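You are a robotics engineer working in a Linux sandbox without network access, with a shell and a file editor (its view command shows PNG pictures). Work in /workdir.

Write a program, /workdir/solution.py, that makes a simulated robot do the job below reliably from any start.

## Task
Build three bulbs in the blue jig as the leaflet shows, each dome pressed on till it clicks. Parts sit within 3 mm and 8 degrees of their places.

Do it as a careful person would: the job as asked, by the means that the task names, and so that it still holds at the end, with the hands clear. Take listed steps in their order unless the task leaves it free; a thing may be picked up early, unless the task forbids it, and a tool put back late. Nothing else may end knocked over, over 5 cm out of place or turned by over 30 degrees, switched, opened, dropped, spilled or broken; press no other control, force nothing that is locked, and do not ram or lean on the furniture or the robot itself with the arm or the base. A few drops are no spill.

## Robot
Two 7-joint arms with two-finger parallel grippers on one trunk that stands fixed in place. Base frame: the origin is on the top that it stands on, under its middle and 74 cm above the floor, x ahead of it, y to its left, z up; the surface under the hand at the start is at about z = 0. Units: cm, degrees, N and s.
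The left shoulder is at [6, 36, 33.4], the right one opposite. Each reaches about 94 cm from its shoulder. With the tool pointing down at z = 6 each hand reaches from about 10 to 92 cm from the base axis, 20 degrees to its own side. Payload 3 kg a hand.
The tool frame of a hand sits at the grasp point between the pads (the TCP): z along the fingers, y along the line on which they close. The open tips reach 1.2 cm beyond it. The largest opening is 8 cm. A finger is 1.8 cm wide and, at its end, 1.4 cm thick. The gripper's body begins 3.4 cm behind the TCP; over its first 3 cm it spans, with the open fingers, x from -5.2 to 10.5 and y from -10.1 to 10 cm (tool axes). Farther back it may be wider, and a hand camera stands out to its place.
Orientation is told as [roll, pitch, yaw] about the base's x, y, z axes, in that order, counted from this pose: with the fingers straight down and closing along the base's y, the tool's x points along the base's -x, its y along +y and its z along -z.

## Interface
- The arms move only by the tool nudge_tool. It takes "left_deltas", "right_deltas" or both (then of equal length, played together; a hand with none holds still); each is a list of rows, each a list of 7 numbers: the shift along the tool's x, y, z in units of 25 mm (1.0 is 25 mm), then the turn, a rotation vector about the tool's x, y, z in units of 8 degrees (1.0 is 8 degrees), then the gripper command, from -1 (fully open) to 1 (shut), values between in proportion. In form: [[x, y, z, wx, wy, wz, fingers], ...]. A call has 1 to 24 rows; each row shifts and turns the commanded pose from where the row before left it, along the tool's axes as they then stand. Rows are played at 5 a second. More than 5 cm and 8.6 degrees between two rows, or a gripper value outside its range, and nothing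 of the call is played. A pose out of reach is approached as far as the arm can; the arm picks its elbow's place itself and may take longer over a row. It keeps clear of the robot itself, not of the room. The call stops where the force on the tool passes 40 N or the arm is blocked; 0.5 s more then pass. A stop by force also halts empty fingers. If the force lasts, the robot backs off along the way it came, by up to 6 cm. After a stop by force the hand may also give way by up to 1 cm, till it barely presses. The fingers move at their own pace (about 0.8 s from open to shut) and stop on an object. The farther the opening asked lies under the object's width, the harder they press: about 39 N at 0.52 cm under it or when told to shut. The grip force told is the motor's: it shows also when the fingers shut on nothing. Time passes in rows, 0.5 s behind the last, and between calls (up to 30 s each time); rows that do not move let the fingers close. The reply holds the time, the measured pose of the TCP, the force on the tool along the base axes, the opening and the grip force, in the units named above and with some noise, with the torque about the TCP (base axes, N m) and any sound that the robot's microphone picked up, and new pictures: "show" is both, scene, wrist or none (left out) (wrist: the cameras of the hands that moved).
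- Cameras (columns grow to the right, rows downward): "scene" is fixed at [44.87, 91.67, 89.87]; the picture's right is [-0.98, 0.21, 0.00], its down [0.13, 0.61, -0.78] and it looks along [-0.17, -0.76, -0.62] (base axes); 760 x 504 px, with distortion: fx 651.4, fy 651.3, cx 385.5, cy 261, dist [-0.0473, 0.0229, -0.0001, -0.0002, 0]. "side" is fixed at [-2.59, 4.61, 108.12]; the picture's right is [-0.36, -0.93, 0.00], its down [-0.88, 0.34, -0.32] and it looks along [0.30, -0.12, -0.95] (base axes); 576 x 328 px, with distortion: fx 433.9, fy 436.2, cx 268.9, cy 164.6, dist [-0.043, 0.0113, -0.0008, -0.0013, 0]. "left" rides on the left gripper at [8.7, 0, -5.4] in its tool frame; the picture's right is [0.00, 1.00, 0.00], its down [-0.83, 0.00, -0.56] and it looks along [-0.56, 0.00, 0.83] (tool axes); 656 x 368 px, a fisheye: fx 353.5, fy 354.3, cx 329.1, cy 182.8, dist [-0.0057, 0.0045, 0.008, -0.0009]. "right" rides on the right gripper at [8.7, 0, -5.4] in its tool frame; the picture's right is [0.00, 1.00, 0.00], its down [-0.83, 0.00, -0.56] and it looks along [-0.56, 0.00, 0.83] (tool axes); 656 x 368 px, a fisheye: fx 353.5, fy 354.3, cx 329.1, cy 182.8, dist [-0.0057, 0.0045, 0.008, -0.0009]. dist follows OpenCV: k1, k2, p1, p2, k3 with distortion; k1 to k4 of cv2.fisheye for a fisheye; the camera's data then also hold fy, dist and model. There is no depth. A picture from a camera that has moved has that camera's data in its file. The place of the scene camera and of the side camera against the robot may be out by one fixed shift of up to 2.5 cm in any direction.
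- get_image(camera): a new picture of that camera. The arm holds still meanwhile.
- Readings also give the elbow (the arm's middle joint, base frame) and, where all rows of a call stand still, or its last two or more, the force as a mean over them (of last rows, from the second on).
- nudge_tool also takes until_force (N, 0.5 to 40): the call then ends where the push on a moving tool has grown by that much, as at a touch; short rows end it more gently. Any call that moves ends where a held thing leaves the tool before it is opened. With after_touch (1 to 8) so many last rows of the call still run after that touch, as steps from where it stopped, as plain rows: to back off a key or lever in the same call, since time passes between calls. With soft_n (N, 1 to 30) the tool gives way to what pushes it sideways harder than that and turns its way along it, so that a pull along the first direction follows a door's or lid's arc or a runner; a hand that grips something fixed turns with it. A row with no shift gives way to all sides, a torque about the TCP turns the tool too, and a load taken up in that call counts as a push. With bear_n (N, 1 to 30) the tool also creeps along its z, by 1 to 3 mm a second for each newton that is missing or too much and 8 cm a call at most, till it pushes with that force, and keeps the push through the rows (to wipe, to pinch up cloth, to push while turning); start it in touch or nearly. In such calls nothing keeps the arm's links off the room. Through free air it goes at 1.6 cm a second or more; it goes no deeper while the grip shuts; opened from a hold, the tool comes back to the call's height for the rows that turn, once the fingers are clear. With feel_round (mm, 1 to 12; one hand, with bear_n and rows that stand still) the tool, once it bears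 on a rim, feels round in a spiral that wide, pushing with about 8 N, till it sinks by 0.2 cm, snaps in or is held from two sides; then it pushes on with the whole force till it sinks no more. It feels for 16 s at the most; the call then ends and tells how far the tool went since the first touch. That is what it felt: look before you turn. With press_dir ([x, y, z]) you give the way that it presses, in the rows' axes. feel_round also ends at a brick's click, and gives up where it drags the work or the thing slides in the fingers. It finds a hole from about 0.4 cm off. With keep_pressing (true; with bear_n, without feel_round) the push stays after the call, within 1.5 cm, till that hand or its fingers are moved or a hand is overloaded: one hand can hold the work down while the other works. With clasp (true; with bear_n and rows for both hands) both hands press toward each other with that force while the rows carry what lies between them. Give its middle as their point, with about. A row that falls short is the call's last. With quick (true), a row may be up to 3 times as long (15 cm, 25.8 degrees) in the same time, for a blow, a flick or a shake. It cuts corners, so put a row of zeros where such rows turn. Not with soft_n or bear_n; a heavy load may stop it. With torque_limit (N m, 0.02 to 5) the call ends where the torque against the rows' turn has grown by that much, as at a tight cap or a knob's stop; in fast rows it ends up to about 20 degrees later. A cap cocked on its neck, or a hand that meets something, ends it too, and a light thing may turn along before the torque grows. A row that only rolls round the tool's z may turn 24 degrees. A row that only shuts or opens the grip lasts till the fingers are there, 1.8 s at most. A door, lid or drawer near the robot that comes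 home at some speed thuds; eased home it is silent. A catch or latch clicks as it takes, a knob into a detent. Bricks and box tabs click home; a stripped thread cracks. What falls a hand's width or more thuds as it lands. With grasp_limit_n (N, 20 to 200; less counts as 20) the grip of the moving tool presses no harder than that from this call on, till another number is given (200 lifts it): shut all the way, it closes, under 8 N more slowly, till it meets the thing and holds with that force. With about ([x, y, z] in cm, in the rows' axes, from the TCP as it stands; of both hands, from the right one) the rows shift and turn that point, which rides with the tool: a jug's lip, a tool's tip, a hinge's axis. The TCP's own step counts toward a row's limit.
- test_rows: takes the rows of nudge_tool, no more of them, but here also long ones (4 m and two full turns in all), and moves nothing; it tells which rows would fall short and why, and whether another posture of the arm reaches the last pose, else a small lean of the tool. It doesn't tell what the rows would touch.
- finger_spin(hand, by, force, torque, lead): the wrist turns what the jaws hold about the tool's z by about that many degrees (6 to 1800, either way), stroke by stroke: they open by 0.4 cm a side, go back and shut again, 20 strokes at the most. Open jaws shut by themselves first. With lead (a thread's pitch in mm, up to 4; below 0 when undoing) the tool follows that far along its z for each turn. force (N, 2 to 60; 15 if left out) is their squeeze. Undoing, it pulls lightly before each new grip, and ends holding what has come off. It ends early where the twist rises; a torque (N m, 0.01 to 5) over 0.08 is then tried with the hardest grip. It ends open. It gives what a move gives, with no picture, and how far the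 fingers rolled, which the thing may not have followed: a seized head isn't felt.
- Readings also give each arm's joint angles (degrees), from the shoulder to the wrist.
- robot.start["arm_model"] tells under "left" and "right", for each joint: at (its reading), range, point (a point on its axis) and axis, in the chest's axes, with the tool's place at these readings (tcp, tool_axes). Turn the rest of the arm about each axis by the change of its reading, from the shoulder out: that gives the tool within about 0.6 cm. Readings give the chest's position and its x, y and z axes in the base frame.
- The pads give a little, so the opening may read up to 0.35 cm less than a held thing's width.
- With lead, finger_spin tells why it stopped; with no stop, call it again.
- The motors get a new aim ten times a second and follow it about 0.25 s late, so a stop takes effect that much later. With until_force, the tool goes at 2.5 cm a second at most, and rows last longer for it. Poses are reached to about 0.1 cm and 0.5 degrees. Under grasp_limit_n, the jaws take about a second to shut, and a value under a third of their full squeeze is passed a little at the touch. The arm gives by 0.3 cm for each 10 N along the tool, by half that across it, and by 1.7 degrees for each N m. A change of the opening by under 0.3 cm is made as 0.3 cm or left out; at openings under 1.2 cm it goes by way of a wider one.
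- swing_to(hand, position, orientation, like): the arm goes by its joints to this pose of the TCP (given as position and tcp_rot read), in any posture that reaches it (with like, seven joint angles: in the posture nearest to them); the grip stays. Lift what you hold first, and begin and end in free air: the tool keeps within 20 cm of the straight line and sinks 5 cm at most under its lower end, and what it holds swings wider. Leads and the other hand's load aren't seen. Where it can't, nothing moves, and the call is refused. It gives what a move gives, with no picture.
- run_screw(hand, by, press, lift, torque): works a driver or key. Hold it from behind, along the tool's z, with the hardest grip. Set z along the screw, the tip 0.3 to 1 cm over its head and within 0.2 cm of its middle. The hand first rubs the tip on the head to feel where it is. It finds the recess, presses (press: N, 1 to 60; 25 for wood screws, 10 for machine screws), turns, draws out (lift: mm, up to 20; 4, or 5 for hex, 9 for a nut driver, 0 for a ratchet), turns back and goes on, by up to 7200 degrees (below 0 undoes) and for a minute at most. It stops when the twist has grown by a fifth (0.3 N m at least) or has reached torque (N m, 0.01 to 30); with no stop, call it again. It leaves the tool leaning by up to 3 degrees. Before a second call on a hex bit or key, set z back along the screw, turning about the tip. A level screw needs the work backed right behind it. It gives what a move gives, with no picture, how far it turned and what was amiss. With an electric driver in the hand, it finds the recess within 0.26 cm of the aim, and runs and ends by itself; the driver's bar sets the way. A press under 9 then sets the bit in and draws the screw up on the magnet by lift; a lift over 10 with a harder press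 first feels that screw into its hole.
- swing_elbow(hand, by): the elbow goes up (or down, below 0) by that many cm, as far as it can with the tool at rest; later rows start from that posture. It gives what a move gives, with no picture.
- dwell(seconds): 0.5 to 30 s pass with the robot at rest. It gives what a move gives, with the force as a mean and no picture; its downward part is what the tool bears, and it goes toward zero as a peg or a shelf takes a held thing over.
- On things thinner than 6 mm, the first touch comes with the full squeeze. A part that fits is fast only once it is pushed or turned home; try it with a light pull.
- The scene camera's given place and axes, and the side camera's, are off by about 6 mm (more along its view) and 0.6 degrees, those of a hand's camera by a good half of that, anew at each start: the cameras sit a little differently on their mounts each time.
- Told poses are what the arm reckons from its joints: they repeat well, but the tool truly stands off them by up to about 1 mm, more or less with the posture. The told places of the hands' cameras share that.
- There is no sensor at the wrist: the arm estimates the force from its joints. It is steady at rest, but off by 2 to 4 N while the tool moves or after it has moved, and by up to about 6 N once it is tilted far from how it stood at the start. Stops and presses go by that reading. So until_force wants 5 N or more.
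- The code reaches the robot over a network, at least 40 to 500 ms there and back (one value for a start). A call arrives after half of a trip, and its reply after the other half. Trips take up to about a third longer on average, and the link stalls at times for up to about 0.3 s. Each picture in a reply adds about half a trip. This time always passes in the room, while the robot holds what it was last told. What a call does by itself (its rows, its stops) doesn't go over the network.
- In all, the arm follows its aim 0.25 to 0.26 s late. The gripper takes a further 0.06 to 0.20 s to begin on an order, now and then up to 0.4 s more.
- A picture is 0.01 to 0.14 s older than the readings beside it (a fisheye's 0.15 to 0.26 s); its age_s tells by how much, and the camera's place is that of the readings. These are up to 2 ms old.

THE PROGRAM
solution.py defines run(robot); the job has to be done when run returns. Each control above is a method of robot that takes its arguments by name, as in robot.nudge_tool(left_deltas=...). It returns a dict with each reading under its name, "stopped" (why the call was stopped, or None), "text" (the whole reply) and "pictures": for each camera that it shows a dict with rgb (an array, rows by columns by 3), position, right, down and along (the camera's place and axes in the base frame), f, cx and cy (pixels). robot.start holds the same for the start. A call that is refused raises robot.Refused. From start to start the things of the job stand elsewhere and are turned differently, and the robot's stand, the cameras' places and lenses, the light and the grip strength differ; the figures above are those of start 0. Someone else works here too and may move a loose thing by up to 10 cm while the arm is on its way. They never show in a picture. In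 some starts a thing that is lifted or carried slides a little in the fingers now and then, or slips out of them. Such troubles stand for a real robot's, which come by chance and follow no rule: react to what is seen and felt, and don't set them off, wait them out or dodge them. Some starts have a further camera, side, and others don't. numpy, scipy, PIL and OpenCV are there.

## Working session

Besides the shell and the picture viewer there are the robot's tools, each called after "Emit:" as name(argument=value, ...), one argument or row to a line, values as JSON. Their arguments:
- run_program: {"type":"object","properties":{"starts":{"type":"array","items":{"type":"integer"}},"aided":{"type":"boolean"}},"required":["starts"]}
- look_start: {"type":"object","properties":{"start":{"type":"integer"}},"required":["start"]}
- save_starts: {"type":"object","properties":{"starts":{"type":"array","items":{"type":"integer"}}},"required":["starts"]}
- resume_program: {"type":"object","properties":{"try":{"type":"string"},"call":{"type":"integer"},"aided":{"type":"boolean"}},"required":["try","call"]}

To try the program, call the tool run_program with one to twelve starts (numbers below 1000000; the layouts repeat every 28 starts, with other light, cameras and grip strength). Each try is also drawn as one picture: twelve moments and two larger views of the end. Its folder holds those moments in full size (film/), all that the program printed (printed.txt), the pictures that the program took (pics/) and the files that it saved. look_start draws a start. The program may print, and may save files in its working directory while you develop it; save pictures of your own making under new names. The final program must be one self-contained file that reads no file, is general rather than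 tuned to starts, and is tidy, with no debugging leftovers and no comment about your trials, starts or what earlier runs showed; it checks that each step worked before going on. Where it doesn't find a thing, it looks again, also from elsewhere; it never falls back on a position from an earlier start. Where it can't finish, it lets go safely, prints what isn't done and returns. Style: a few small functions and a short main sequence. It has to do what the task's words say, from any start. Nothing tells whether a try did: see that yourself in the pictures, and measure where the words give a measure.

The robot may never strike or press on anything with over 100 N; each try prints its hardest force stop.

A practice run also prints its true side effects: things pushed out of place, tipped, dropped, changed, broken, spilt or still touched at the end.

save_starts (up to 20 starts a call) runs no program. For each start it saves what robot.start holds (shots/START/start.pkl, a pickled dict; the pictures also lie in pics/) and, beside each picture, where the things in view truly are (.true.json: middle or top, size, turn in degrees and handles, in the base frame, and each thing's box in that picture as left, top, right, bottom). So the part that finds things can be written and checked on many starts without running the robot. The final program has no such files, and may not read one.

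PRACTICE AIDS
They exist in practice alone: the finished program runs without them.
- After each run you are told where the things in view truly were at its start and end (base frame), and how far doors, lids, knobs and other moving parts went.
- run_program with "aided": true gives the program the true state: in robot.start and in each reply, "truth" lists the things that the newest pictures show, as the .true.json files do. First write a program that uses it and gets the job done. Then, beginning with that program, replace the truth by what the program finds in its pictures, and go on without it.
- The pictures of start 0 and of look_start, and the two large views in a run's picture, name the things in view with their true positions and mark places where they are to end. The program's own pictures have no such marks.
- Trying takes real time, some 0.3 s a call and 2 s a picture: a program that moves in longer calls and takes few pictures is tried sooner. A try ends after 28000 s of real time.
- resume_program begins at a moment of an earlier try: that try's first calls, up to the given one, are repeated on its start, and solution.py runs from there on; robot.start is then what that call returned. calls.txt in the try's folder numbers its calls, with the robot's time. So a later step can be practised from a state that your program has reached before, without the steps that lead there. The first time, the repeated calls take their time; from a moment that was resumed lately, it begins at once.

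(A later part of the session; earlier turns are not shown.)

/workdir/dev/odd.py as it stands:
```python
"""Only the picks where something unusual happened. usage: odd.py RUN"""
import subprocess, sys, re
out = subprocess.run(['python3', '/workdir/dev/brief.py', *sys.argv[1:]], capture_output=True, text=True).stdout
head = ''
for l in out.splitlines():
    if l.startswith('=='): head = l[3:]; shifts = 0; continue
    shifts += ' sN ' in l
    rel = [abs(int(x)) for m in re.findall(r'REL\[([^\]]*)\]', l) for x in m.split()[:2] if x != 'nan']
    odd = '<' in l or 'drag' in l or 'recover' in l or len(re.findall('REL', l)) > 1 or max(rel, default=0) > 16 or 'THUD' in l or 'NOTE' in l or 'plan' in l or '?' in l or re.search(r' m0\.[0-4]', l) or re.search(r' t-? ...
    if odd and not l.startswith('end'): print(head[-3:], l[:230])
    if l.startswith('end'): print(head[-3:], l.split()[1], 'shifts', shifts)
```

Emit:
run_program(
  starts=[140,146,149,162],
  aided=true,
)

```text
start 140: the program ran to its end; ended at 733 s after 391 calls; force stops 0; side effects: none; picture: runs/039_start140/film.png
truly, at the start (base frame, cm): bulb body middle [48.7, 8.7, 3.4], turned -147.0 degrees; bulb driver middle [7.5, 7.7, 1.5], turned -10.0 degrees; diode plate middle [20.6, -26.7, 0.7], turned -174.0 degrees; bulb body middle [22.2, 26.7, 4.0], turned 54.0 degrees; bulb driver middle [29.5, 19.6, 2.1], turned 80.0 degrees; diode plate middle [19.7, -49.1, 0.7], turned -68.0 degrees; bulb body middle [19.4, -9.3, 3.4], turned -141.0 degrees; bulb driver middle [25.8, 13.8, 2.1], turned 21.0 degrees; diode plate middle [15.1, -62.6, 0.7], turned 139.0 degrees; opal dome middle [33.4, -32.1, 2.1], turned -107.0 degrees; opal dome middle [42.2, -12.7, 2.1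], turned -163.0 degrees; opal dome middle [34.9, -53.4, 2.1], turned -72.0 degrees; leaflet middle [59.6, -18.6, 13.3], turned -92.0 degrees
truly, at the end (base frame, cm): bulb body middle [29.2, -21.7, 4.6], turned -91.0 degrees; bulb driver middle [7.5, 7.7, 1.5], turned -10.0 degrees; diode plate middle [20.6, -26.7, 0.7], turned -174.0 degrees; bulb body middle [29.2, -13.0, 4.6], turned 90.0 degrees; bulb driver middle [29.5, 19.6, 2.1], turned 80.0 degrees; diode plate middle [19.7, -49.1, 0.7], turned -68.0 degrees; bulb body middle [29.2, -4.2, 4.6], turned -90.0 degrees; bulb driver middle [25.8, 13.8, 2.1], turned 21.0 degrees; diode plate middle [15.1, -62.6, 0.7], turned 139.0 degrees; opal dome middle [33.4, -32.1, 2.1], turned -107.0 degrees; opal dome middle [42.2, -12.7, 2.1], turned -163.0 degrees; opal dome middle [34.9, -53.4, 2.1], turned -72.0 degrees

start 146: the program ran to its end; ended at 939 s after 545 calls; force stops 0; side effects: none; picture: runs/039_start146/film.png
truly, at the start (base frame, cm): bulb body middle [34.7, -24.6, 4.0], turned -144.0 degrees; bulb driver middle [21.9, -15.8, 2.1], turned 125.0 degrees; diode plate middle [17.1, -82.9, 0.7], turned -119.0 degrees; bulb body middle [12.7, -22.3, 3.4], turned 27.0 degrees; bulb driver middle [35.3, -46.5, 1.5], turned 53.0 degrees; diode plate middle [28.2, -76.5, 0.7], turned -6.0 degrees; bulb body middle [42.5, -41.5, 3.4], turned 72.0 degrees; bulb driver middle [34.8, -35.3, 1.5], turned 122.0 degrees; diode plate middle [35.6, -61.5, 0.7], turned -163.0 degrees; opal dome middle [17.7, -67.1, 2.1], turned -142.0 degrees; opal dome middle [45.7, -82.4, 2.1], turned 3.0 degrees; opal dome middle [33.5, -90.7, 2.1], turned 75.0 degrees; leaflet middle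 [61.1, -30.9, 13.3], turned -92.0 degrees; scrap tray middle [32.2, 16.0, 1.5], turned -90.0 degrees
truly, at the end (base frame, cm): bulb body middle [29.2, -34.2, 4.6], turned -90.0 degrees; bulb driver middle [21.9, -15.8, 2.1], turned 125.0 degrees; diode plate middle [17.1, -82.9, 0.7], turned -119.0 degrees; bulb body middle [29.2, -51.8, 4.6], turned 89.0 degrees; bulb driver middle [46.2, -68.9, 1.5], turned 1.0 degrees; diode plate middle [28.2, -76.5, 0.7], turned -6.0 degrees; bulb body middle [29.2, -43.0, 4.6], turned 90.0 degrees; bulb driver middle [46.1, 3.0, 1.5], turned 60.0 degrees; diode plate middle [35.6, -61.5, 0.7], turned -163.0 degrees; opal dome middle [17.7, -67.1, 2.1], turned -142.0 degrees; opal dome middle [45.7, -82.4, 2.1], turned 3.0 degrees; opal dome middle [33.5, -90.7, 2.1], turned 75.0 degrees

start 149: the program ran to its end; ended at 813 s after 398 calls; force stops 0; side effects: none; picture: runs/039_start149/film.png
truly, at the start (base frame, cm): bulb body middle [44.8, 7.6, 3.4], turned -104.0 degrees; bulb driver middle [35.0, 30.8, 1.5], turned 151.0 degrees; diode plate middle [41.4, -22.7, 0.7], turned -106.0 degrees; bulb body middle [40.0, -7.8, 3.4], turned -98.0 degrees; bulb driver middle [32.1, 25.5, 2.1], turned -4.0 degrees; diode plate middle [26.3, -35.4, 0.7], turned -1.0 degrees; bulb body middle [15.3, 4.9, 3.4], turned 31.0 degrees; bulb driver middle [25.8, 35.0, 1.5], turned 11.0 degrees; diode plate middle [36.0, -63.6, 0.7], turned -83.0 degrees; opal dome middle [14.2, -9.3, 2.1], turned -154.0 degrees; opal dome middle [9.6, -20.4, 2.1], turned 157.0 degrees; opal dome middle [41.6, -40.6, 2.1], turned 143.0 degrees; leaflet middle [60.9, -7.6, 13.3], turned -90.0 degrees
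truly, at the end (base frame, cm): bulb body middle [29.2, -21.7, 4.6], turned -91.0 degrees; bulb driver middle [35.0, 30.8, 1.5], turned 151.0 degrees; diode plate middle [41.4, -22.7, 0.7], turned -106.0 degrees; bulb body middle [29.2, -13.0, 4.6], turned -91.0 degrees; bulb driver middle [32.1, 25.5, 2.1], turned -4.0 degrees; diode plate middle [26.3, -35.4, 0.7], turned -1.0 degrees; bulb body middle [29.2, -4.2, 4.6], turned 90.0 degrees; bulb driver middle [25.8, 35.0, 1.5], turned 11.0 degrees; diode plate middle [36.0, -63.6, 0.7], turned -83.0 degrees; opal dome middle [14.2, -9.3, 2.1], turned -154.0 degrees; opal dome middle [9.6, -20.4, 2.1], turned 157.0 degrees; opal dome middle [41.6, -40.6, 2.1], turned 143.0 degrees

start 162: the program ran to its end; ended at 690 s after 400 calls; force stops 0; side effects: none; picture: runs/039_start162/film.png
truly, at the start (base frame, cm): bulb body middle [43.7, 21.2, 3.4], turned -109.0 degrees; bulb driver middle [26.0, 20.7, 2.1], turned 126.0 degrees; diode plate middle [40.1, -18.5, 0.7], turned -35.0 degrees; bulb body middle [23.2, -15.1, 3.4], turned 78.0 degrees; bulb driver middle [22.7, 1.0, 1.5], turned 155.0 degrees; diode plate middle [28.7, -31.9, 0.7], turned -180.0 degrees; bulb body middle [23.6, 13.6, 4.0], turned -172.0 degrees; bulb driver middle [29.5, 13.2, 2.1], turned -40.0 degrees; diode plate middle [19.0, -63.1, 0.7], turned 133.0 degrees; opal dome middle [43.5, -35.8, 2.1], turned -88.0 degrees; opal dome middle [3.9, -51.1, 2.1], turned 3.0 degrees; opal dome middle [35.9, -49.4, 2.1], turned -145.0 degrees; leaflet middle [61.0, -13.5, 13.3], turned -87.0 degrees
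truly, at the end (base frame, cm): bulb body middle [29.2, -21.7, 4.6], turned -90.0 degrees; bulb driver middle [26.0, 20.7, 2.1], turned 126.0 degrees; diode plate middle [40.1, -18.5, 0.7], turned -35.0 degrees; bulb body middle [29.2, -12.9, 4.6], turned 90.0 degrees; bulb driver middle [46.2, 17.1, 1.5], turned -180.0 degrees; diode plate middle [28.7, -31.9, 0.7], turned -180.0 degrees; bulb body middle [29.2, -4.2, 4.6], turned 91.0 degrees; bulb driver middle [29.5, 13.2, 2.1], turned -40.0 degrees; diode plate middle [19.0, -63.1, 0.7], turned 133.0 degrees; opal dome middle [43.5, -35.8, 2.1], turned -88.0 degrees; opal dome middle [3.9, -51.1, 2.1], turned 3.0 degrees; opal dome middle [35.9, -49.4, 2.1], turned -145.0 degrees
```

```bash
cd /workdir; grep -h "NOTE" runs/039*/log.txt | cut -c13-150 | sort -k4,4n | uniq -c; python3 dev/odd.py 039 | cut -c1-200 | grep -v "drag"; grep -h -B2 "SEAT" runs/03[789]*/log.txt | grep -B2 "REL \[-0\.[12]" | cut -c1-150
```

```text
      1  NOTE DRAG rel -150 toolz.s 0.00 yaw -90 lean 0 along 4.1 across -0.0 tilt 73
      1  NOTE DRAG rel -150 toolz.s 0.57 yaw 180 lean 35 along 3.4 across 0.8 tilt 72
      1  NOTE DRAG rel -120 toolz.s 0.00 yaw 0 lean 0 along 3.2 across -0.7 tilt 73
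      1  NOTE DRAG rel -120 toolz.s 0.00 yaw 180 lean 0 along 3.6 across 0.8 tilt 73
      1  NOTE DRAG rel -90 toolz.s -0.34 yaw 0 lean 20 along 2.3 across 0.5 tilt 73
      1  NOTE DRAG rel -90 toolz.s 0.00 yaw -90 lean 0 along 3.0 across 0.7 tilt 73
      1  NOTE DRAG rel -90 toolz.s 0.24 yaw 45 lean -20 along 3.6 across 0.5 tilt 73
      1  NOTE DRAG rel -45 toolz.s -0.34 yaw 0 lean 20 along 3.3 across 0.2 tilt 73
      1  NOTE DRAG rel -45 toolz.s 0.00 yaw -90 lean 35 along 3.4 across 1.2 tilt 74
      1  NOTE DRAG rel -45 toolz.s 0.24 yaw 45 lean -20 along 2.9 across 1.6 tilt 73
      1  NOTE DRAG rel -45 toolz.s 0.57 yaw 180 lean 35 along 3.2 across -0.1 tilt 72
      1  NOTE DRAG rel 0 toolz.s -0.00 yaw -90 lean -20 along 4.8 across -0.0 tilt 73
      1  NOTE DRAG rel 0 toolz.s -0.00 yaw -90 lean 20 along 2.6 across 1.7 tilt 72
      1  NOTE DRAG rel 0 toolz.s -0.24 yaw 45 lean 20 along 3.5 across -0.4 tilt 73
      1  NOTE DRAG rel 0 toolz.s -0.41 yaw 45 lean 35 along 2.7 across -1.3 tilt 73
      1  NOTE DRAG rel 0 toolz.s -0.57 yaw 180 lean -35 along 3.3 across -0.3 tilt 74
      1  NOTE DRAG rel 0 toolz.s 0.00 yaw -90 lean 20 along 4.6 across -0.1 tilt 73
      1  NOTE DRAG rel 0 toolz.s 0.00 yaw 180 lean 0 along 4.2 across 0.0 tilt 73
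      1  NOTE DRAG rel 0 toolz.s 0.00 yaw 180 lean 0 along 4.5 across 0.0 tilt 73
      1  NOTE DRAG rel 0 toolz.s 0.00 yaw 90 lean -35 along 4.2 across 0.2 tilt 73
      1  NOTE DRAG rel 0 toolz.s 0.00 yaw 90 lean 0 along 4.7 across 0.0 tilt 73
      1  NOTE DRAG rel 0 toolz.s 0.34 yaw 180 lean 20 along 4.2 across -0.0 tilt 73
      2  NOTE DRAG rel 0 toolz.s 0.57 yaw 0 lean -35 along 3.4 across -0.1 tilt 73
      1  NOTE DRAG rel 0 toolz.s 0.57 yaw 0 lean -35 along 3.8 across -0.0 tilt 73
      1  NOTE DRAG rel 45 toolz.s -0.00 yaw -90 lean 20 along 3.7 across -1.5 tilt 74
      1  NOTE DRAG rel 45 toolz.s -0.00 yaw -90 lean 35 along 3.5 across -1.3 tilt 73
      1  NOTE DRAG rel 45 toolz.s -0.57 yaw 0 lean 35 along 3.2 across -0.1 tilt 74
      1  NOTE DRAG rel 45 toolz.s 0.00 yaw 90 lean 20 along 2.5 across -1.3 tilt 73
      1  NOTE DRAG rel 45 toolz.s 0.57 yaw 180 lean 35 along 3.6 across -1.4 tilt 73
      1  NOTE DRAG rel 90 toolz.s 0.00 yaw -90 lean 0 along 4.3 across -1.8 tilt 72
      1  NOTE DRAG rel 90 toolz.s 0.00 yaw -90 lean 20 along 3.1 across -0.3 tilt 73
      1  NOTE DRAG rel 90 toolz.s 0.00 yaw 45 lean 0 along 4.1 across -1.5 tilt 72
      1  NOTE DRAG rel 150 toolz.s -0.00 yaw -90 lean 35 along 2.9 across -2.3 tilt 72
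      1  NOTE DRAG rel 150 toolz.s -0.00 yaw 90 lean -20 along 4.2 across 0.5 tilt 73
      1  NOTE DRAG rel 150 toolz.s -0.00 yaw 90 lean -35 along 3.3 across -1.5 tilt 72
      1  NOTE DRAG rel 150 toolz.s -0.34 yaw 0 lean 20 along 3.4 across 1.6 tilt 74
      1  NOTE DRAG rel 150 toolz.s 0.00 yaw -90 lean -20 along 4.5 across 1.1 tilt 73
      1  NOTE DRAG rel 150 toolz.s 0.34 yaw 0 lean -20 along 3.8 across -0.6 tilt 73
      1  NOTE DRAG rel 150 toolz.s 0.34 yaw 180 lean 20 along 3.7 across -0.6 tilt 73
      1  NOTE DRAG rel 180 toolz.s -0.34 yaw 0 lean 20 along 3.9 across 0.1 tilt 73
      1  NOTE DRAG rel 180 toolz.s -0.57 yaw 0 lean 35 along 5.0 across -0.1 tilt 73
      1  NOTE DRAG rel 180 toolz.s 0.00 yaw 180 lean 0 along 3.8 across -0.0 tilt 73
      1  NOTE DRAG rel 180 toolz.s 0.00 yaw 90 lean 20 along 4.6 across 0.9 tilt 73
      1  NOTE DRAG rel 180 toolz.s 0.34 yaw 0 lean -20 along 4.4 across 0.1 tilt 73
      1  NOTE DRAG rel 180 toolz.s 0.34 yaw 0 lean -20 along 4.5 across -0.1 tilt 73
      1  NOTE DRAG rel 180 toolz.s 0.34 yaw 180 lean 20 along 5.3 across 3.3 tilt 72
      1  NOTE DRAG rel 180 toolz.s 0.34 yaw 180 lean 20 along 5.5 across 3.4 tilt 72
140 733.4s shifts 2
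146 350 r body (13,-22) s2 c11.5 RRRR m0.77 REL[9 6 -16] !2.70 m0.74 REL[15 6 -10] !2.68 m0.80 REL[14 -3 -14] !2.87 m0.78 REL[12 0 -9] !1.05 t-1
146 400 r body (40,-54) sN c12.5 m0.39 !-0.02 t45
146 422 r body (38,-73) s1 c4.7 RR m0.80 REL[6 0 1] !1.08 !z18.33 THUD <the fingers have missed the body> recover search
146 939.4s shifts 6
149 315 r body (15,5) s0 c1.8 m0.84 REL[-27 1 31] !2.81 m0.81 REL[-14 0 24] !2.83 m0.83 REL[-12 -0 19] !1.18 t0
149 813.0s shifts 2
162 689.7s shifts 3
 170  320.4    pic 28 l T[ 24.21 -26.82  10.83][ -18.9  -11.2 -118.8]
 170  320.4    HELD body m0.79 w5.68 prior err [-0.08 -0.05  0.05] err [-0.19 -0.13  0.08] tilt 1.4/0 yaw -90/-90.0
 170  320.4    SEAT shift [-0.38 -0.33 -0.23] err [-0.36 -0.16  0.36] REL [-0.16 -0.03  0.28]
--
 109  201.1    pic 20 l T[ 29.2  -14.24  10.39][  0.1   0.  -60.1]
 109  201.1    HELD body m0.83 w5.66 prior err [-0.05 -0.05  0.1 ] err [-0.04  0.05  0.03] tilt 0.7/0 yaw 90/-91.0
 109  201.1    SEAT shift [ 0.17 -0.24 -0.2 ] err [-0.27 -0.    0.2 ] REL [-0.23 -0.05  0.17]
--
 362  724.4    pic 61 r T[29.27 -4.14 10.41][  0.2   0.1 134.5]
 362  724.4    HELD body m0.81 w5.68 prior err [0.   0.04 0.11] err [0.05 0.03 0.08] tilt 0.8/0 yaw 89/89.0
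 362  724.4    SEAT shift [-0.21  0.09 -0.36] err [-0.18  0.01  0.36] REL [-0.23 -0.02  0.28]
--
 368  732.4    pic 62 r T[28.95 -4.04 10.39][ -0.9   0.1 134.9]
 368  732.4    HELD body m0.84 w5.68 prior err [-0.   -0.04  0.  ] err [-0.01 -0.05  0.  ] tilt 0.4/1 yaw 90/90.0
 368  732.4    SEAT shift [-0.15  0.08 -0.27] err [-0.12 -0.03  0.26] REL [-0.12  0.01  0.26]
--
 374  740.3    pic 63 r T[29.03 -4.09 10.38][ -0.2   0.1 134.8]
 374  740.3    HELD body m0.83 w5.68 prior err [ 0.07 -0.06  0.02] err [ 0.07 -0.05  0.01] tilt 0.3/1 yaw 90/90.0
 374  740.3    SEAT shift [-0.17  0.09 -0.32] err [-0.14 -0.03  0.32] REL [-0.22  0.03  0.31]
--
 330  686.8    pic 49 r T[29.33 -4.21 10.45][ -0.1   0.  134.8]
 330  686.8    HELD body m0.84 w5.68 prior err [-0.02 -0.    0.09] err [ 0.01 -0.03  0.06] tilt 0.7/0 yaw 90/90.0
 330  686.8    SEAT shift [-0.28  0.17 -0.37] err [-0.26 -0.02  0.37] REL [-0.27  0.01  0.31]
--
 336  694.6    pic 50 r T[28.98 -4.09 10.39][ -0.7   0.7 134.8]
 336  694.6    HELD body m0.81 w5.68 prior err [-0.02  0.01  0.02] err [-0.   -0.02  0.01] tilt 0.3/1 yaw 90/90.0
 336  694.6    SEAT shift [-0.2   0.08 -0.26] err [-0.14 -0.02  0.25] REL [-0.14  0.    0.24]
--
 342  702.5    pic 51 r T[28.95 -4.06 10.42][ -0.7   0.7 134.7]
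 342  702.5    HELD body m0.83 w5.68 prior err [-0.04 -0.02  0.08] err [-0.01 -0.01  0.07] tilt 0.6/1 yaw 90/90.0
 342  702.5    SEAT shift [-0.19  0.07 -0.26] err [-0.13 -0.02  0.26] REL [-0.12 -0.    0.19]
```

```bash
cd /workdir && awk '$1>=340 && $1<=470' runs/039_start146/log.txt | cut -c1-190; sed -n '425,450p' runs/039_start146/trace.txt | cut -c1-180
```

```text
 341  605.5    ! row 11  F by as muc  [ 29.17 -34.14   6.63] w 5.69 foot 1.14
 343  607.9  check  <plan left <body [ 29.21 -34.17   1.2 ] yaw-90 tilt0.0 m0.96 d21> cost4.9 sock0 goal[ 29.22 -34.04   1.2 ] g[   0.   -0. -105.]>
 347  612.7    pic 54 l T[ 33.23 -33.03  12.41][-5.3 33.9 17.6]
 347  612.7    pocket_turn = 0.00 
 347  612.7  inspect   <body [ 12.69 -22.34  -0.03] yaw0 tilt0.0 m0.97 d47>
 350  617.4    pic 55 l T[ 16.91 -21.98  11.7 ][-2.1 34.4  6.4]
 350  617.4    pocket_turn = 28.00 
 350  617.4  pick  <plan right <body [ 12.72 -22.17  -0.08] yaw28 tilt0.0 m0.90 d21> cost11.5 sock2 goal[ 29.26 -51.77   1.2 ] g[ 28.  -0. 178.]>
 358  637.7    pic 56 r T[ 12.77 -22.14  10.27][ -23.5   -5.7 -150.7]
 358  637.7    REFIT body True moved [-0.04 -0.17 -0.06] err [-0.02 -0.04 -0.14] tilt 0.0/0 yaw 28/27.0
 364  648.5  REFUSED swing_to right from T[ 40.39 -33.66  25.94][-32.6 -22.8 157.4] [   7.8  -16.7  -18.   147.8 -155.2  -27.4  -12.3] to [ 48.17 -36.    46.28] [  0. -25.   0. 125.   0.  80
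 364  648.5  REFUSED swing_to right from T[ 40.39 -33.66  25.94][-32.6 -22.8 157.4] [   7.8  -16.7  -18.   147.8 -155.2  -27.4  -12.3] to [ 60.54 -42.31  46.5 ] [  3.9  -20.85  -9.   136.4  
 367  655.3  REFUSED swing_to right from T[ 48.2  -35.93  46.37][  0.    0.1 -19.9] [ -0.1 -24.9   0.2 124.8   0.1  80.2  19.9] to [ 32.62 -50.81  18.64] [ 14.24  -9.81 -25.27 154.31 141.79 
 368  658.0  REFUSED swing_to right from T[ 60.01 -39.71  39.88][ 42.  -36.5 -36.3] [  8.4 -17.4 -13.6 139.6  70.3  26.  -24.2] to [ 32.62 -50.81  18.64] [ 14.24  -9.81 -25.27 154.31 141.79 
 371  662.9  insert  <plan right <body [ 12.68 -22.34  -0.14] yaw28 tilt0.0 m0.90 d21> cost11.5 sock2 goal[ 29.26 -51.77   1.2 ] g[ 28.  -0. 178.]>
 373  664.0    pic 57 r T[ 29.29 -51.7   10.85][-14.  -14.2 -89. ]
 373  664.0    HELD body m0.77 w5.69 prior err [0.04 0.04 0.14] err [-0.07  0.03  0.23] tilt 1.1/0 yaw 90/89.0
 373  664.0    SEAT shift [ 0.03 -0.03 -0.07] err [0.02 0.08 0.07] REL [ 0.09  0.06 -0.16]
 376  667.9    ! row 6   F by as muc  [ 29.27 -51.74   8.75] w 5.69 foot 2.70
 379  670.0    pic 58 r T[ 29.28 -51.69  10.81][-13.5 -13.  -89.4]
 379  670.0    HELD body m0.74 w5.69 prior err [-0.13 -0.    0.18] err [-0.13  0.03  0.18] tilt 0.1/1 yaw 90/89.0
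 379  670.0    SEAT shift [ 0.03 -0.05 -0.08] err [0.01 0.09 0.08] REL [ 0.15  0.06 -0.1 ]
 382  674.0    ! row 6   F by as muc  [ 29.26 -51.77   8.72] w 5.69 foot 2.68
 385  676.1    pic 59 r T[ 29.19 -51.68  10.77][-13.4 -13.1 -88.9]
 385  676.1    HELD body m0.80 w5.69 prior err [-0.11  0.14  0.21] err [-0.13  0.11  0.22] tilt 0.2/1 yaw 90/89.0
 385  676.1    SEAT shift [ 0.02 -0.04 -0.08] err [0.01 0.08 0.08] REL [ 0.14 -0.03 -0.14]
 388  679.9    ! row 5   F by as muc  [ 29.25 -51.52   8.91] w 5.69 foot 2.87
 391  682.1    pic 60 r T[ 29.22 -51.43  10.79][-13.3 -13.2 -89.5]
 391  682.1    HELD body m0.78 w5.69 prior err [0.01 0.05 0.16] err [-0.11  0.07  0.18] tilt 3.1/2 yaw 90/89.0
 391  682.1    SEAT shift [ 0.02 -0.06 -0.08] err [0.   0.08 0.09] REL [ 0.12  0.   -0.09]
 394  687.2    ! row 11 : F by as mu  [ 29.27 -51.84   7.09] w 5.69 foot 1.05
 396  689.5  check  <plan right <body [ 29.26 -51.77   1.2 ] yaw-90 tilt0.0 m0.90 d21> cost11.5 sock2 goal[ 29.28 -52.02   1.2 ] g[ 28.  -0. 178.]>
 400  696.2    pic 61 r T[ 32.77 -54.01  12.39][ 10.3  33.1 -33.1]
 400  696.2    pocket_turn = -1.00 
 400  696.2  pick  <plan right <body [ 39.73 -53.63   0.84] yaw-43 tilt72.2 m0.74 d23> cost12.5 sockNone goal[ 38.24 -72.97   0.  ] g[  0. -40.   0.]>
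 404  701.0    pic 62 r T[ 44.15 -57.71  10.33][ 12.1  30.8 -42.4]
 404  701.0    REFIT body True moved [ 0.04  0.04 -0.1 ] err [ 0.1   0.06 -0.23] tilt 72.4/73 yaw -44/-150.0
 408  709.2  set_down  <plan right <body [ 39.77 -53.59   0.75] yaw-44 tilt72.4 m0.74 d23> cost12.5 sockNone goal[ 38.24 -72.97   0.  ] g[  0. -40.   0.]>
 413  715.9    pic 63 r T[ 38.24 -72.96  10.51][-31.3 -31.4 -85.9]
 413  715.9    HELD body m0.39 w5.69 prior err [-0.22 -0.    0.17] err [-0.22 -0.    0.17] tilt 0.1/1 yaw -90/136.0
 416  720.8    ! row 7   F by as muc  [ 38.32 -72.94   6.28] w 5.69 foot -0.02
 418  723.2  inspect   <body [ 38.24 -72.97   0.  ] yaw-90 tilt0.0 m0.74 dinf>
 422  730.3    pic 64 r T[ 41.06 -76.01  11.77][ 14.3  32.  -47.3]
 422  730.3    pocket_turn = 45.00 
 422  730.3  pick  <plan right <body [ 38.27 -72.69  -0.17] yaw-45 tilt0.0 m0.88 d21> cost4.7 sock1 goal[ 29.24 -42.97   1.2 ] g[ 0.  0. 45.]>
 426  735.9    pic 65 r T[ 38.29 -72.66  10.2 ][0.1 0.  0. ]
 426  735.9    REFIT body True moved [ 0.05 -0.01 -0.01] err [ 0.12  0.   -0.19] tilt 0.0/0 yaw -45/136.0
 430  742.5  REFUSED swing_to right from T[ 38.29 -72.61  10.12][0.1 0.  0. ] [-53.   14.7   4.1 139.7  -2.3  25.7 -46.9] to [ 36.19 -48.94  20.02] [ -60.97   -8.25   52.2   147.09  158.    
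 431  745.6  REFUSED swing_to right from T[ 46.55 -68.01  20.98][-12.7 -31.3 -11. ] [-55.1   2.9  26.2 143.7  77.   -0.4 -95.2] to [ 36.19 -48.94  20.02] [ -60.97   -8.25   52.2   147.09  15
 434  750.5  insert  <plan right <body [ 38.32 -72.7   -0.19] yaw-45 tilt0.0 m0.88 d21> cost4.7 sock1 goal[ 29.24 -42.97   1.2 ] g[ 0.  0. 45.]>
 436  751.7    pic 66 r T[ 29.26 -42.95  10.4 ][ -0.   -0.1 -44.8]
 436  751.7    HELD body m0.80 w5.62 prior err [-0.15  0.04  0.2 ] err [-0.15  0.06  0.12] tilt 0.8/1 yaw -90/91.0
 436  751.7    SEAT shift [ 0.07 -0.06 -0.13] err [-0.09  0.06  0.13] REL [0.06 0.   0.01]
 439  756.7    ! row 11 : F by as mu  [ 29.37 -42.98   6.6 ] w 5.62 foot 1.08
 441  759.1  check  <plan right <body [ 29.24 -42.97   1.2 ] yaw-90 tilt0.0 m0.88 d21> cost4.7 sock1 goal[ 29.31 -43.02   1.2 ] g[ 0.  0. 45.]>
 445  766.9    pic 67 r T[ 33.23 -44.09  12.34][  5.   33.8 -16.3]
 447  770.0    !   thud [ 33.29 -44.14  18.33] w 7.24 
 448  770.0    pic 68 r T[ 33.29 -44.14  18.33][  5.1  34.  -16.2]
 451  772.5    pic 69 r T[ 33.29 -44.08  26.35][  5.1  34.1 -16.2]
 458  787.1    STUCK the fingers have missed the body
 458  787.1  recover  
 459  788.4    search   [body driver plate dome] [ 29.3  -42.95   6.82] 36
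 464  798.4      pic 70 r T[ 35.01 -43.51  28.23][  4.2  33.9 -14. ]
 464  798.4  inspect   <body [ 45.07 -35.89   6.8 ] yaw90 tilt180.0 m1.00 d34>
 467  809.8    pic 71 r T[ 49.24 -35.87  13.54][ 0.  34.   0.3]
 467  809.8  pick  <plan right <body [ 45.12 -35.89   6.78] yaw90 tilt180.0 m1.00 d16> cost25.8 sockNone goal[ 35.74 -77.3    2.85] g[-166.   -0.   69.]>
 425  735.9 pick r dwell  T[ 38.29 -72.66  10.2 ][0.1 0.  0. ] w7.78 F [ 3. -2.  2.]   
 426  735.9 pick r get_i  T[ 38.29 -72.66  10.2 ][0.1 0.  0. ] w7.78 F [ 3. -2.  2.]   
 427  736.9 pick r nudge n1 g7.80  T[ 38.29 -72.66  10.2 ][0.1 0.  0. ] w7.78 F [ 3. -2.  2.]   
 428  739.4 pick r nudge n5 g7.80 until=8 T[ 38.32 -72.67   5.42][0. 0. 0.] w7.78 F [ 2. -1.  2.]   
 429  741.0 pick r nudge n1 g0.00 grasp=25 T[ 38.32 -72.66   5.41][0. 0. 0.] w5.62 F [ 2. -1.  2.]   
 430  742.5 pick r nudge n4 g0.00  T[ 38.29 -72.61  10.12][0.1 0.  0. ] w5.62 F [ 1. -0.  0.]   
 431  745.6  r swing off2 T[ 46.55 -68.01  20.98][-12.7 -31.3 -11. ] w5.62 F [0. 0. 2.] [-55.   3.  26. 144.  77.  -0. -95.]  
 432  747.4  r swing off9 T[ 42.22 -61.29  21.64][-18.9 -27.3 -19.2] w5.62 F [ 1. -0.  1.] [ -49.   -3.   30.  146.  114.  -14. -117.]  
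 433  749.1  r swing off7 T[ 36.23 -48.89  20.02][-15.6 -13.8 -24.2] w5.62 F [ 1. -1.  2.] [ -54.   -7.   46.  147.  155.  -27. -142.]  
 434  750.5  r swing off2 T[ 29.25 -42.95  10.39][  0.    0.  -44.9] w5.62 F [ 1. -1.  2.] [ -74.   12.   66.  155.  152.  -23. -117.]  
 435  751.7 insert r dwell  T[ 29.26 -42.95  10.4 ][ -0.   -0.1 -44.8] w5.62 F [ 1. -2.  2.]   
 436  751.7 insert r get_i  T[ 29.26 -42.95  10.4 ][ -0.   -0.1 -44.8] w5.62 F [ 1. -2.  2.]   
 437  752.8 insert r nudge n1 g0.00  T[ 29.31 -43.02  10.42][  0.7   0.3 -44.8] w5.62 F [2. 0. 2.]   
 438  753.9 insert r nudge n2 g0.00 until=8 T[ 29.33 -43.01   9.15][  0.7   0.4 -44.8] w5.62 F [ 2. -0.  2.]   
 439  756.7 insert r nudge n11 g0.00 until=6 T[ 29.37 -42.98   6.6 ][  0.7   0.3 -44.7] w5.62 F [ 1. -1.  4.]  stopped in row 11  
 440  757.9 insert r nudge n1 g7.17 grasp=25 T[ 29.49 -42.87   6.56][  0.9   0.2 -44.7] w7.13 F [5. 3. 0.]   
 441  759.1 insert r nudge n3 g7.17  T[ 29.35 -43.    10.41][  0.5   0.2 -44.7] w7.24 F [2. 0. 2.]   
 442  761.0 check r swing off7 T[ 36.28 -48.87  20.06][-15.7 -13.9 -24.1] w7.24 F [1. 1. 0.] [ -47.   -7.   40.  148.  153.  -28. -139.]  
 443  765.8 check r swing off40 T[ 33.22 -44.11  12.35][  5.   33.8 -16.3] w7.24 F [ 4. -1.  3.] [ 23.  -0. -40. 154.  -0.  61.   0.]  
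 444  766.9 check r dwell  T[ 33.23 -44.09  12.34][  5.   33.8 -16.3] w7.24 F [ 4. -1.  3.]   
 445  766.9 check r get_i  T[ 33.23 -44.09  12.34][  5.   33.8 -16.3] w7.24 F [ 4. -1.  3.]   
 446  768.9 check r swing off1 T[ 33.29 -44.14  18.34][  5.1  34.  -16.2] w7.24 F [ 4. -3.  2.] [ -9.  -9.  -8. 152.  -1.  72.   1.]  
 447  770.0 check r dwell  T[ 33.29 -44.14  18.33][  5.1  34.  -16.2] w7.24 F [ 4. -3.  2.]   thud
 448  770.0 check r get_i  T[ 33.29 -44.14  18.33][  5.1  34.  -16.2] w7.24 F [ 4. -3.  2.]   
 449  771.4 check r swing off0 T[ 33.27 -44.08  26.37][  5.1  33.9 -16.2] w7.24 F [ 2. -4.  2.] [-12. -19.  -4. 147.  -1.  86.   1.]  
 450  772.5 check r dwell  T[ 33.29 -44.08  26.35][  5.1  34.1 -16.2] w7.24 F [ 3. -4.  2.]   
```

```bash
cd /workdir && ls src dev && wc -l src/*.py && ls runs | tail -30
```

```text
dev:
askew.py
base.py
brief.py
cal0.npy
carry.py
e10.py
e12.py
e20.py
e21.py
e8.py
e9.py
ed1.py
ed2.py
exp_common.py
fk0.py
imp.sh
latest_benches.txt
lib.py
log.py
m1.png
m2.png
m2.py
m_jig.py
m_parts.py
mc
meas.py
mk_resume.py
mock.py
model.py
mont.py
odd.py
relstat.py
scenes0.png
scenes1.png
scenes2.png
scenes3.png
scenes4.png
scenes5.png
scenes6.png
src_032
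src_036
sub.py
t_100.py
t_abc.py
t_cmd.py
t_conf.py
t_dome.py
t_dome2.py
t_drop.py
t_dz.py
t_find.py
t_fit.py
t_fixed.py
t_held.py
t_heldbody.py
t_keep.py
t_keep2.py
t_kin.py
t_last.py
t_mc.py
t_mcv.py
t_mix.py
t_mock.py
t_near.py
t_off.py
t_pairs.py
t_pairs2.py
t_plan.py
t_pocket.py
t_pocket2.py
t_q4.py
t_q5.py
t_ref.py
t_rel.py
t_route.py
t_seat.py
t_short.py
t_sock.py
t_tray.py
t_why.py
t_why2.py
t_x.py
t_yaw.py
track.py
truth.py
x_askew.py
x_bodies.py
x_drag.py
x_flip.py
x_force.py
x_resume.py
x_rrt.py

src:
10_geom.py
20_cam.py
30_kin.py
35_solids.py
40_arm.py
50_edges.py
55_shapes.py
60_find.py
65_bench.py
70_plan.py
75_look.py
78_close.py
80_act.py
90_main.py
   102 src/10_geom.py
    97 src/20_cam.py
    94 src/30_kin.py
    87 src/35_solids.py
   326 src/40_arm.py
   110 src/50_edges.py
   147 src/55_shapes.py
   250 src/60_find.py
   143 src/65_bench.py
   314 src/70_plan.py
   127 src/75_look.py
    97 src/78_close.py
   263 src/80_act.py
   117 src/90_main.py
  2274 total
035_start304
035_start307
036_start309
036_start310
036_start311
036_start312
036_start314
036_start315
036_start318
036_start322
036_start325
036_start327
036_start328
036_start334
037_start113
037_start172
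037_start173
037_start184
037_start188
037_start253
037_start269
037_start325
038_start140
038_start145
038_start149
038_start162
039_start140
039_start146
039_start149
039_start162
```

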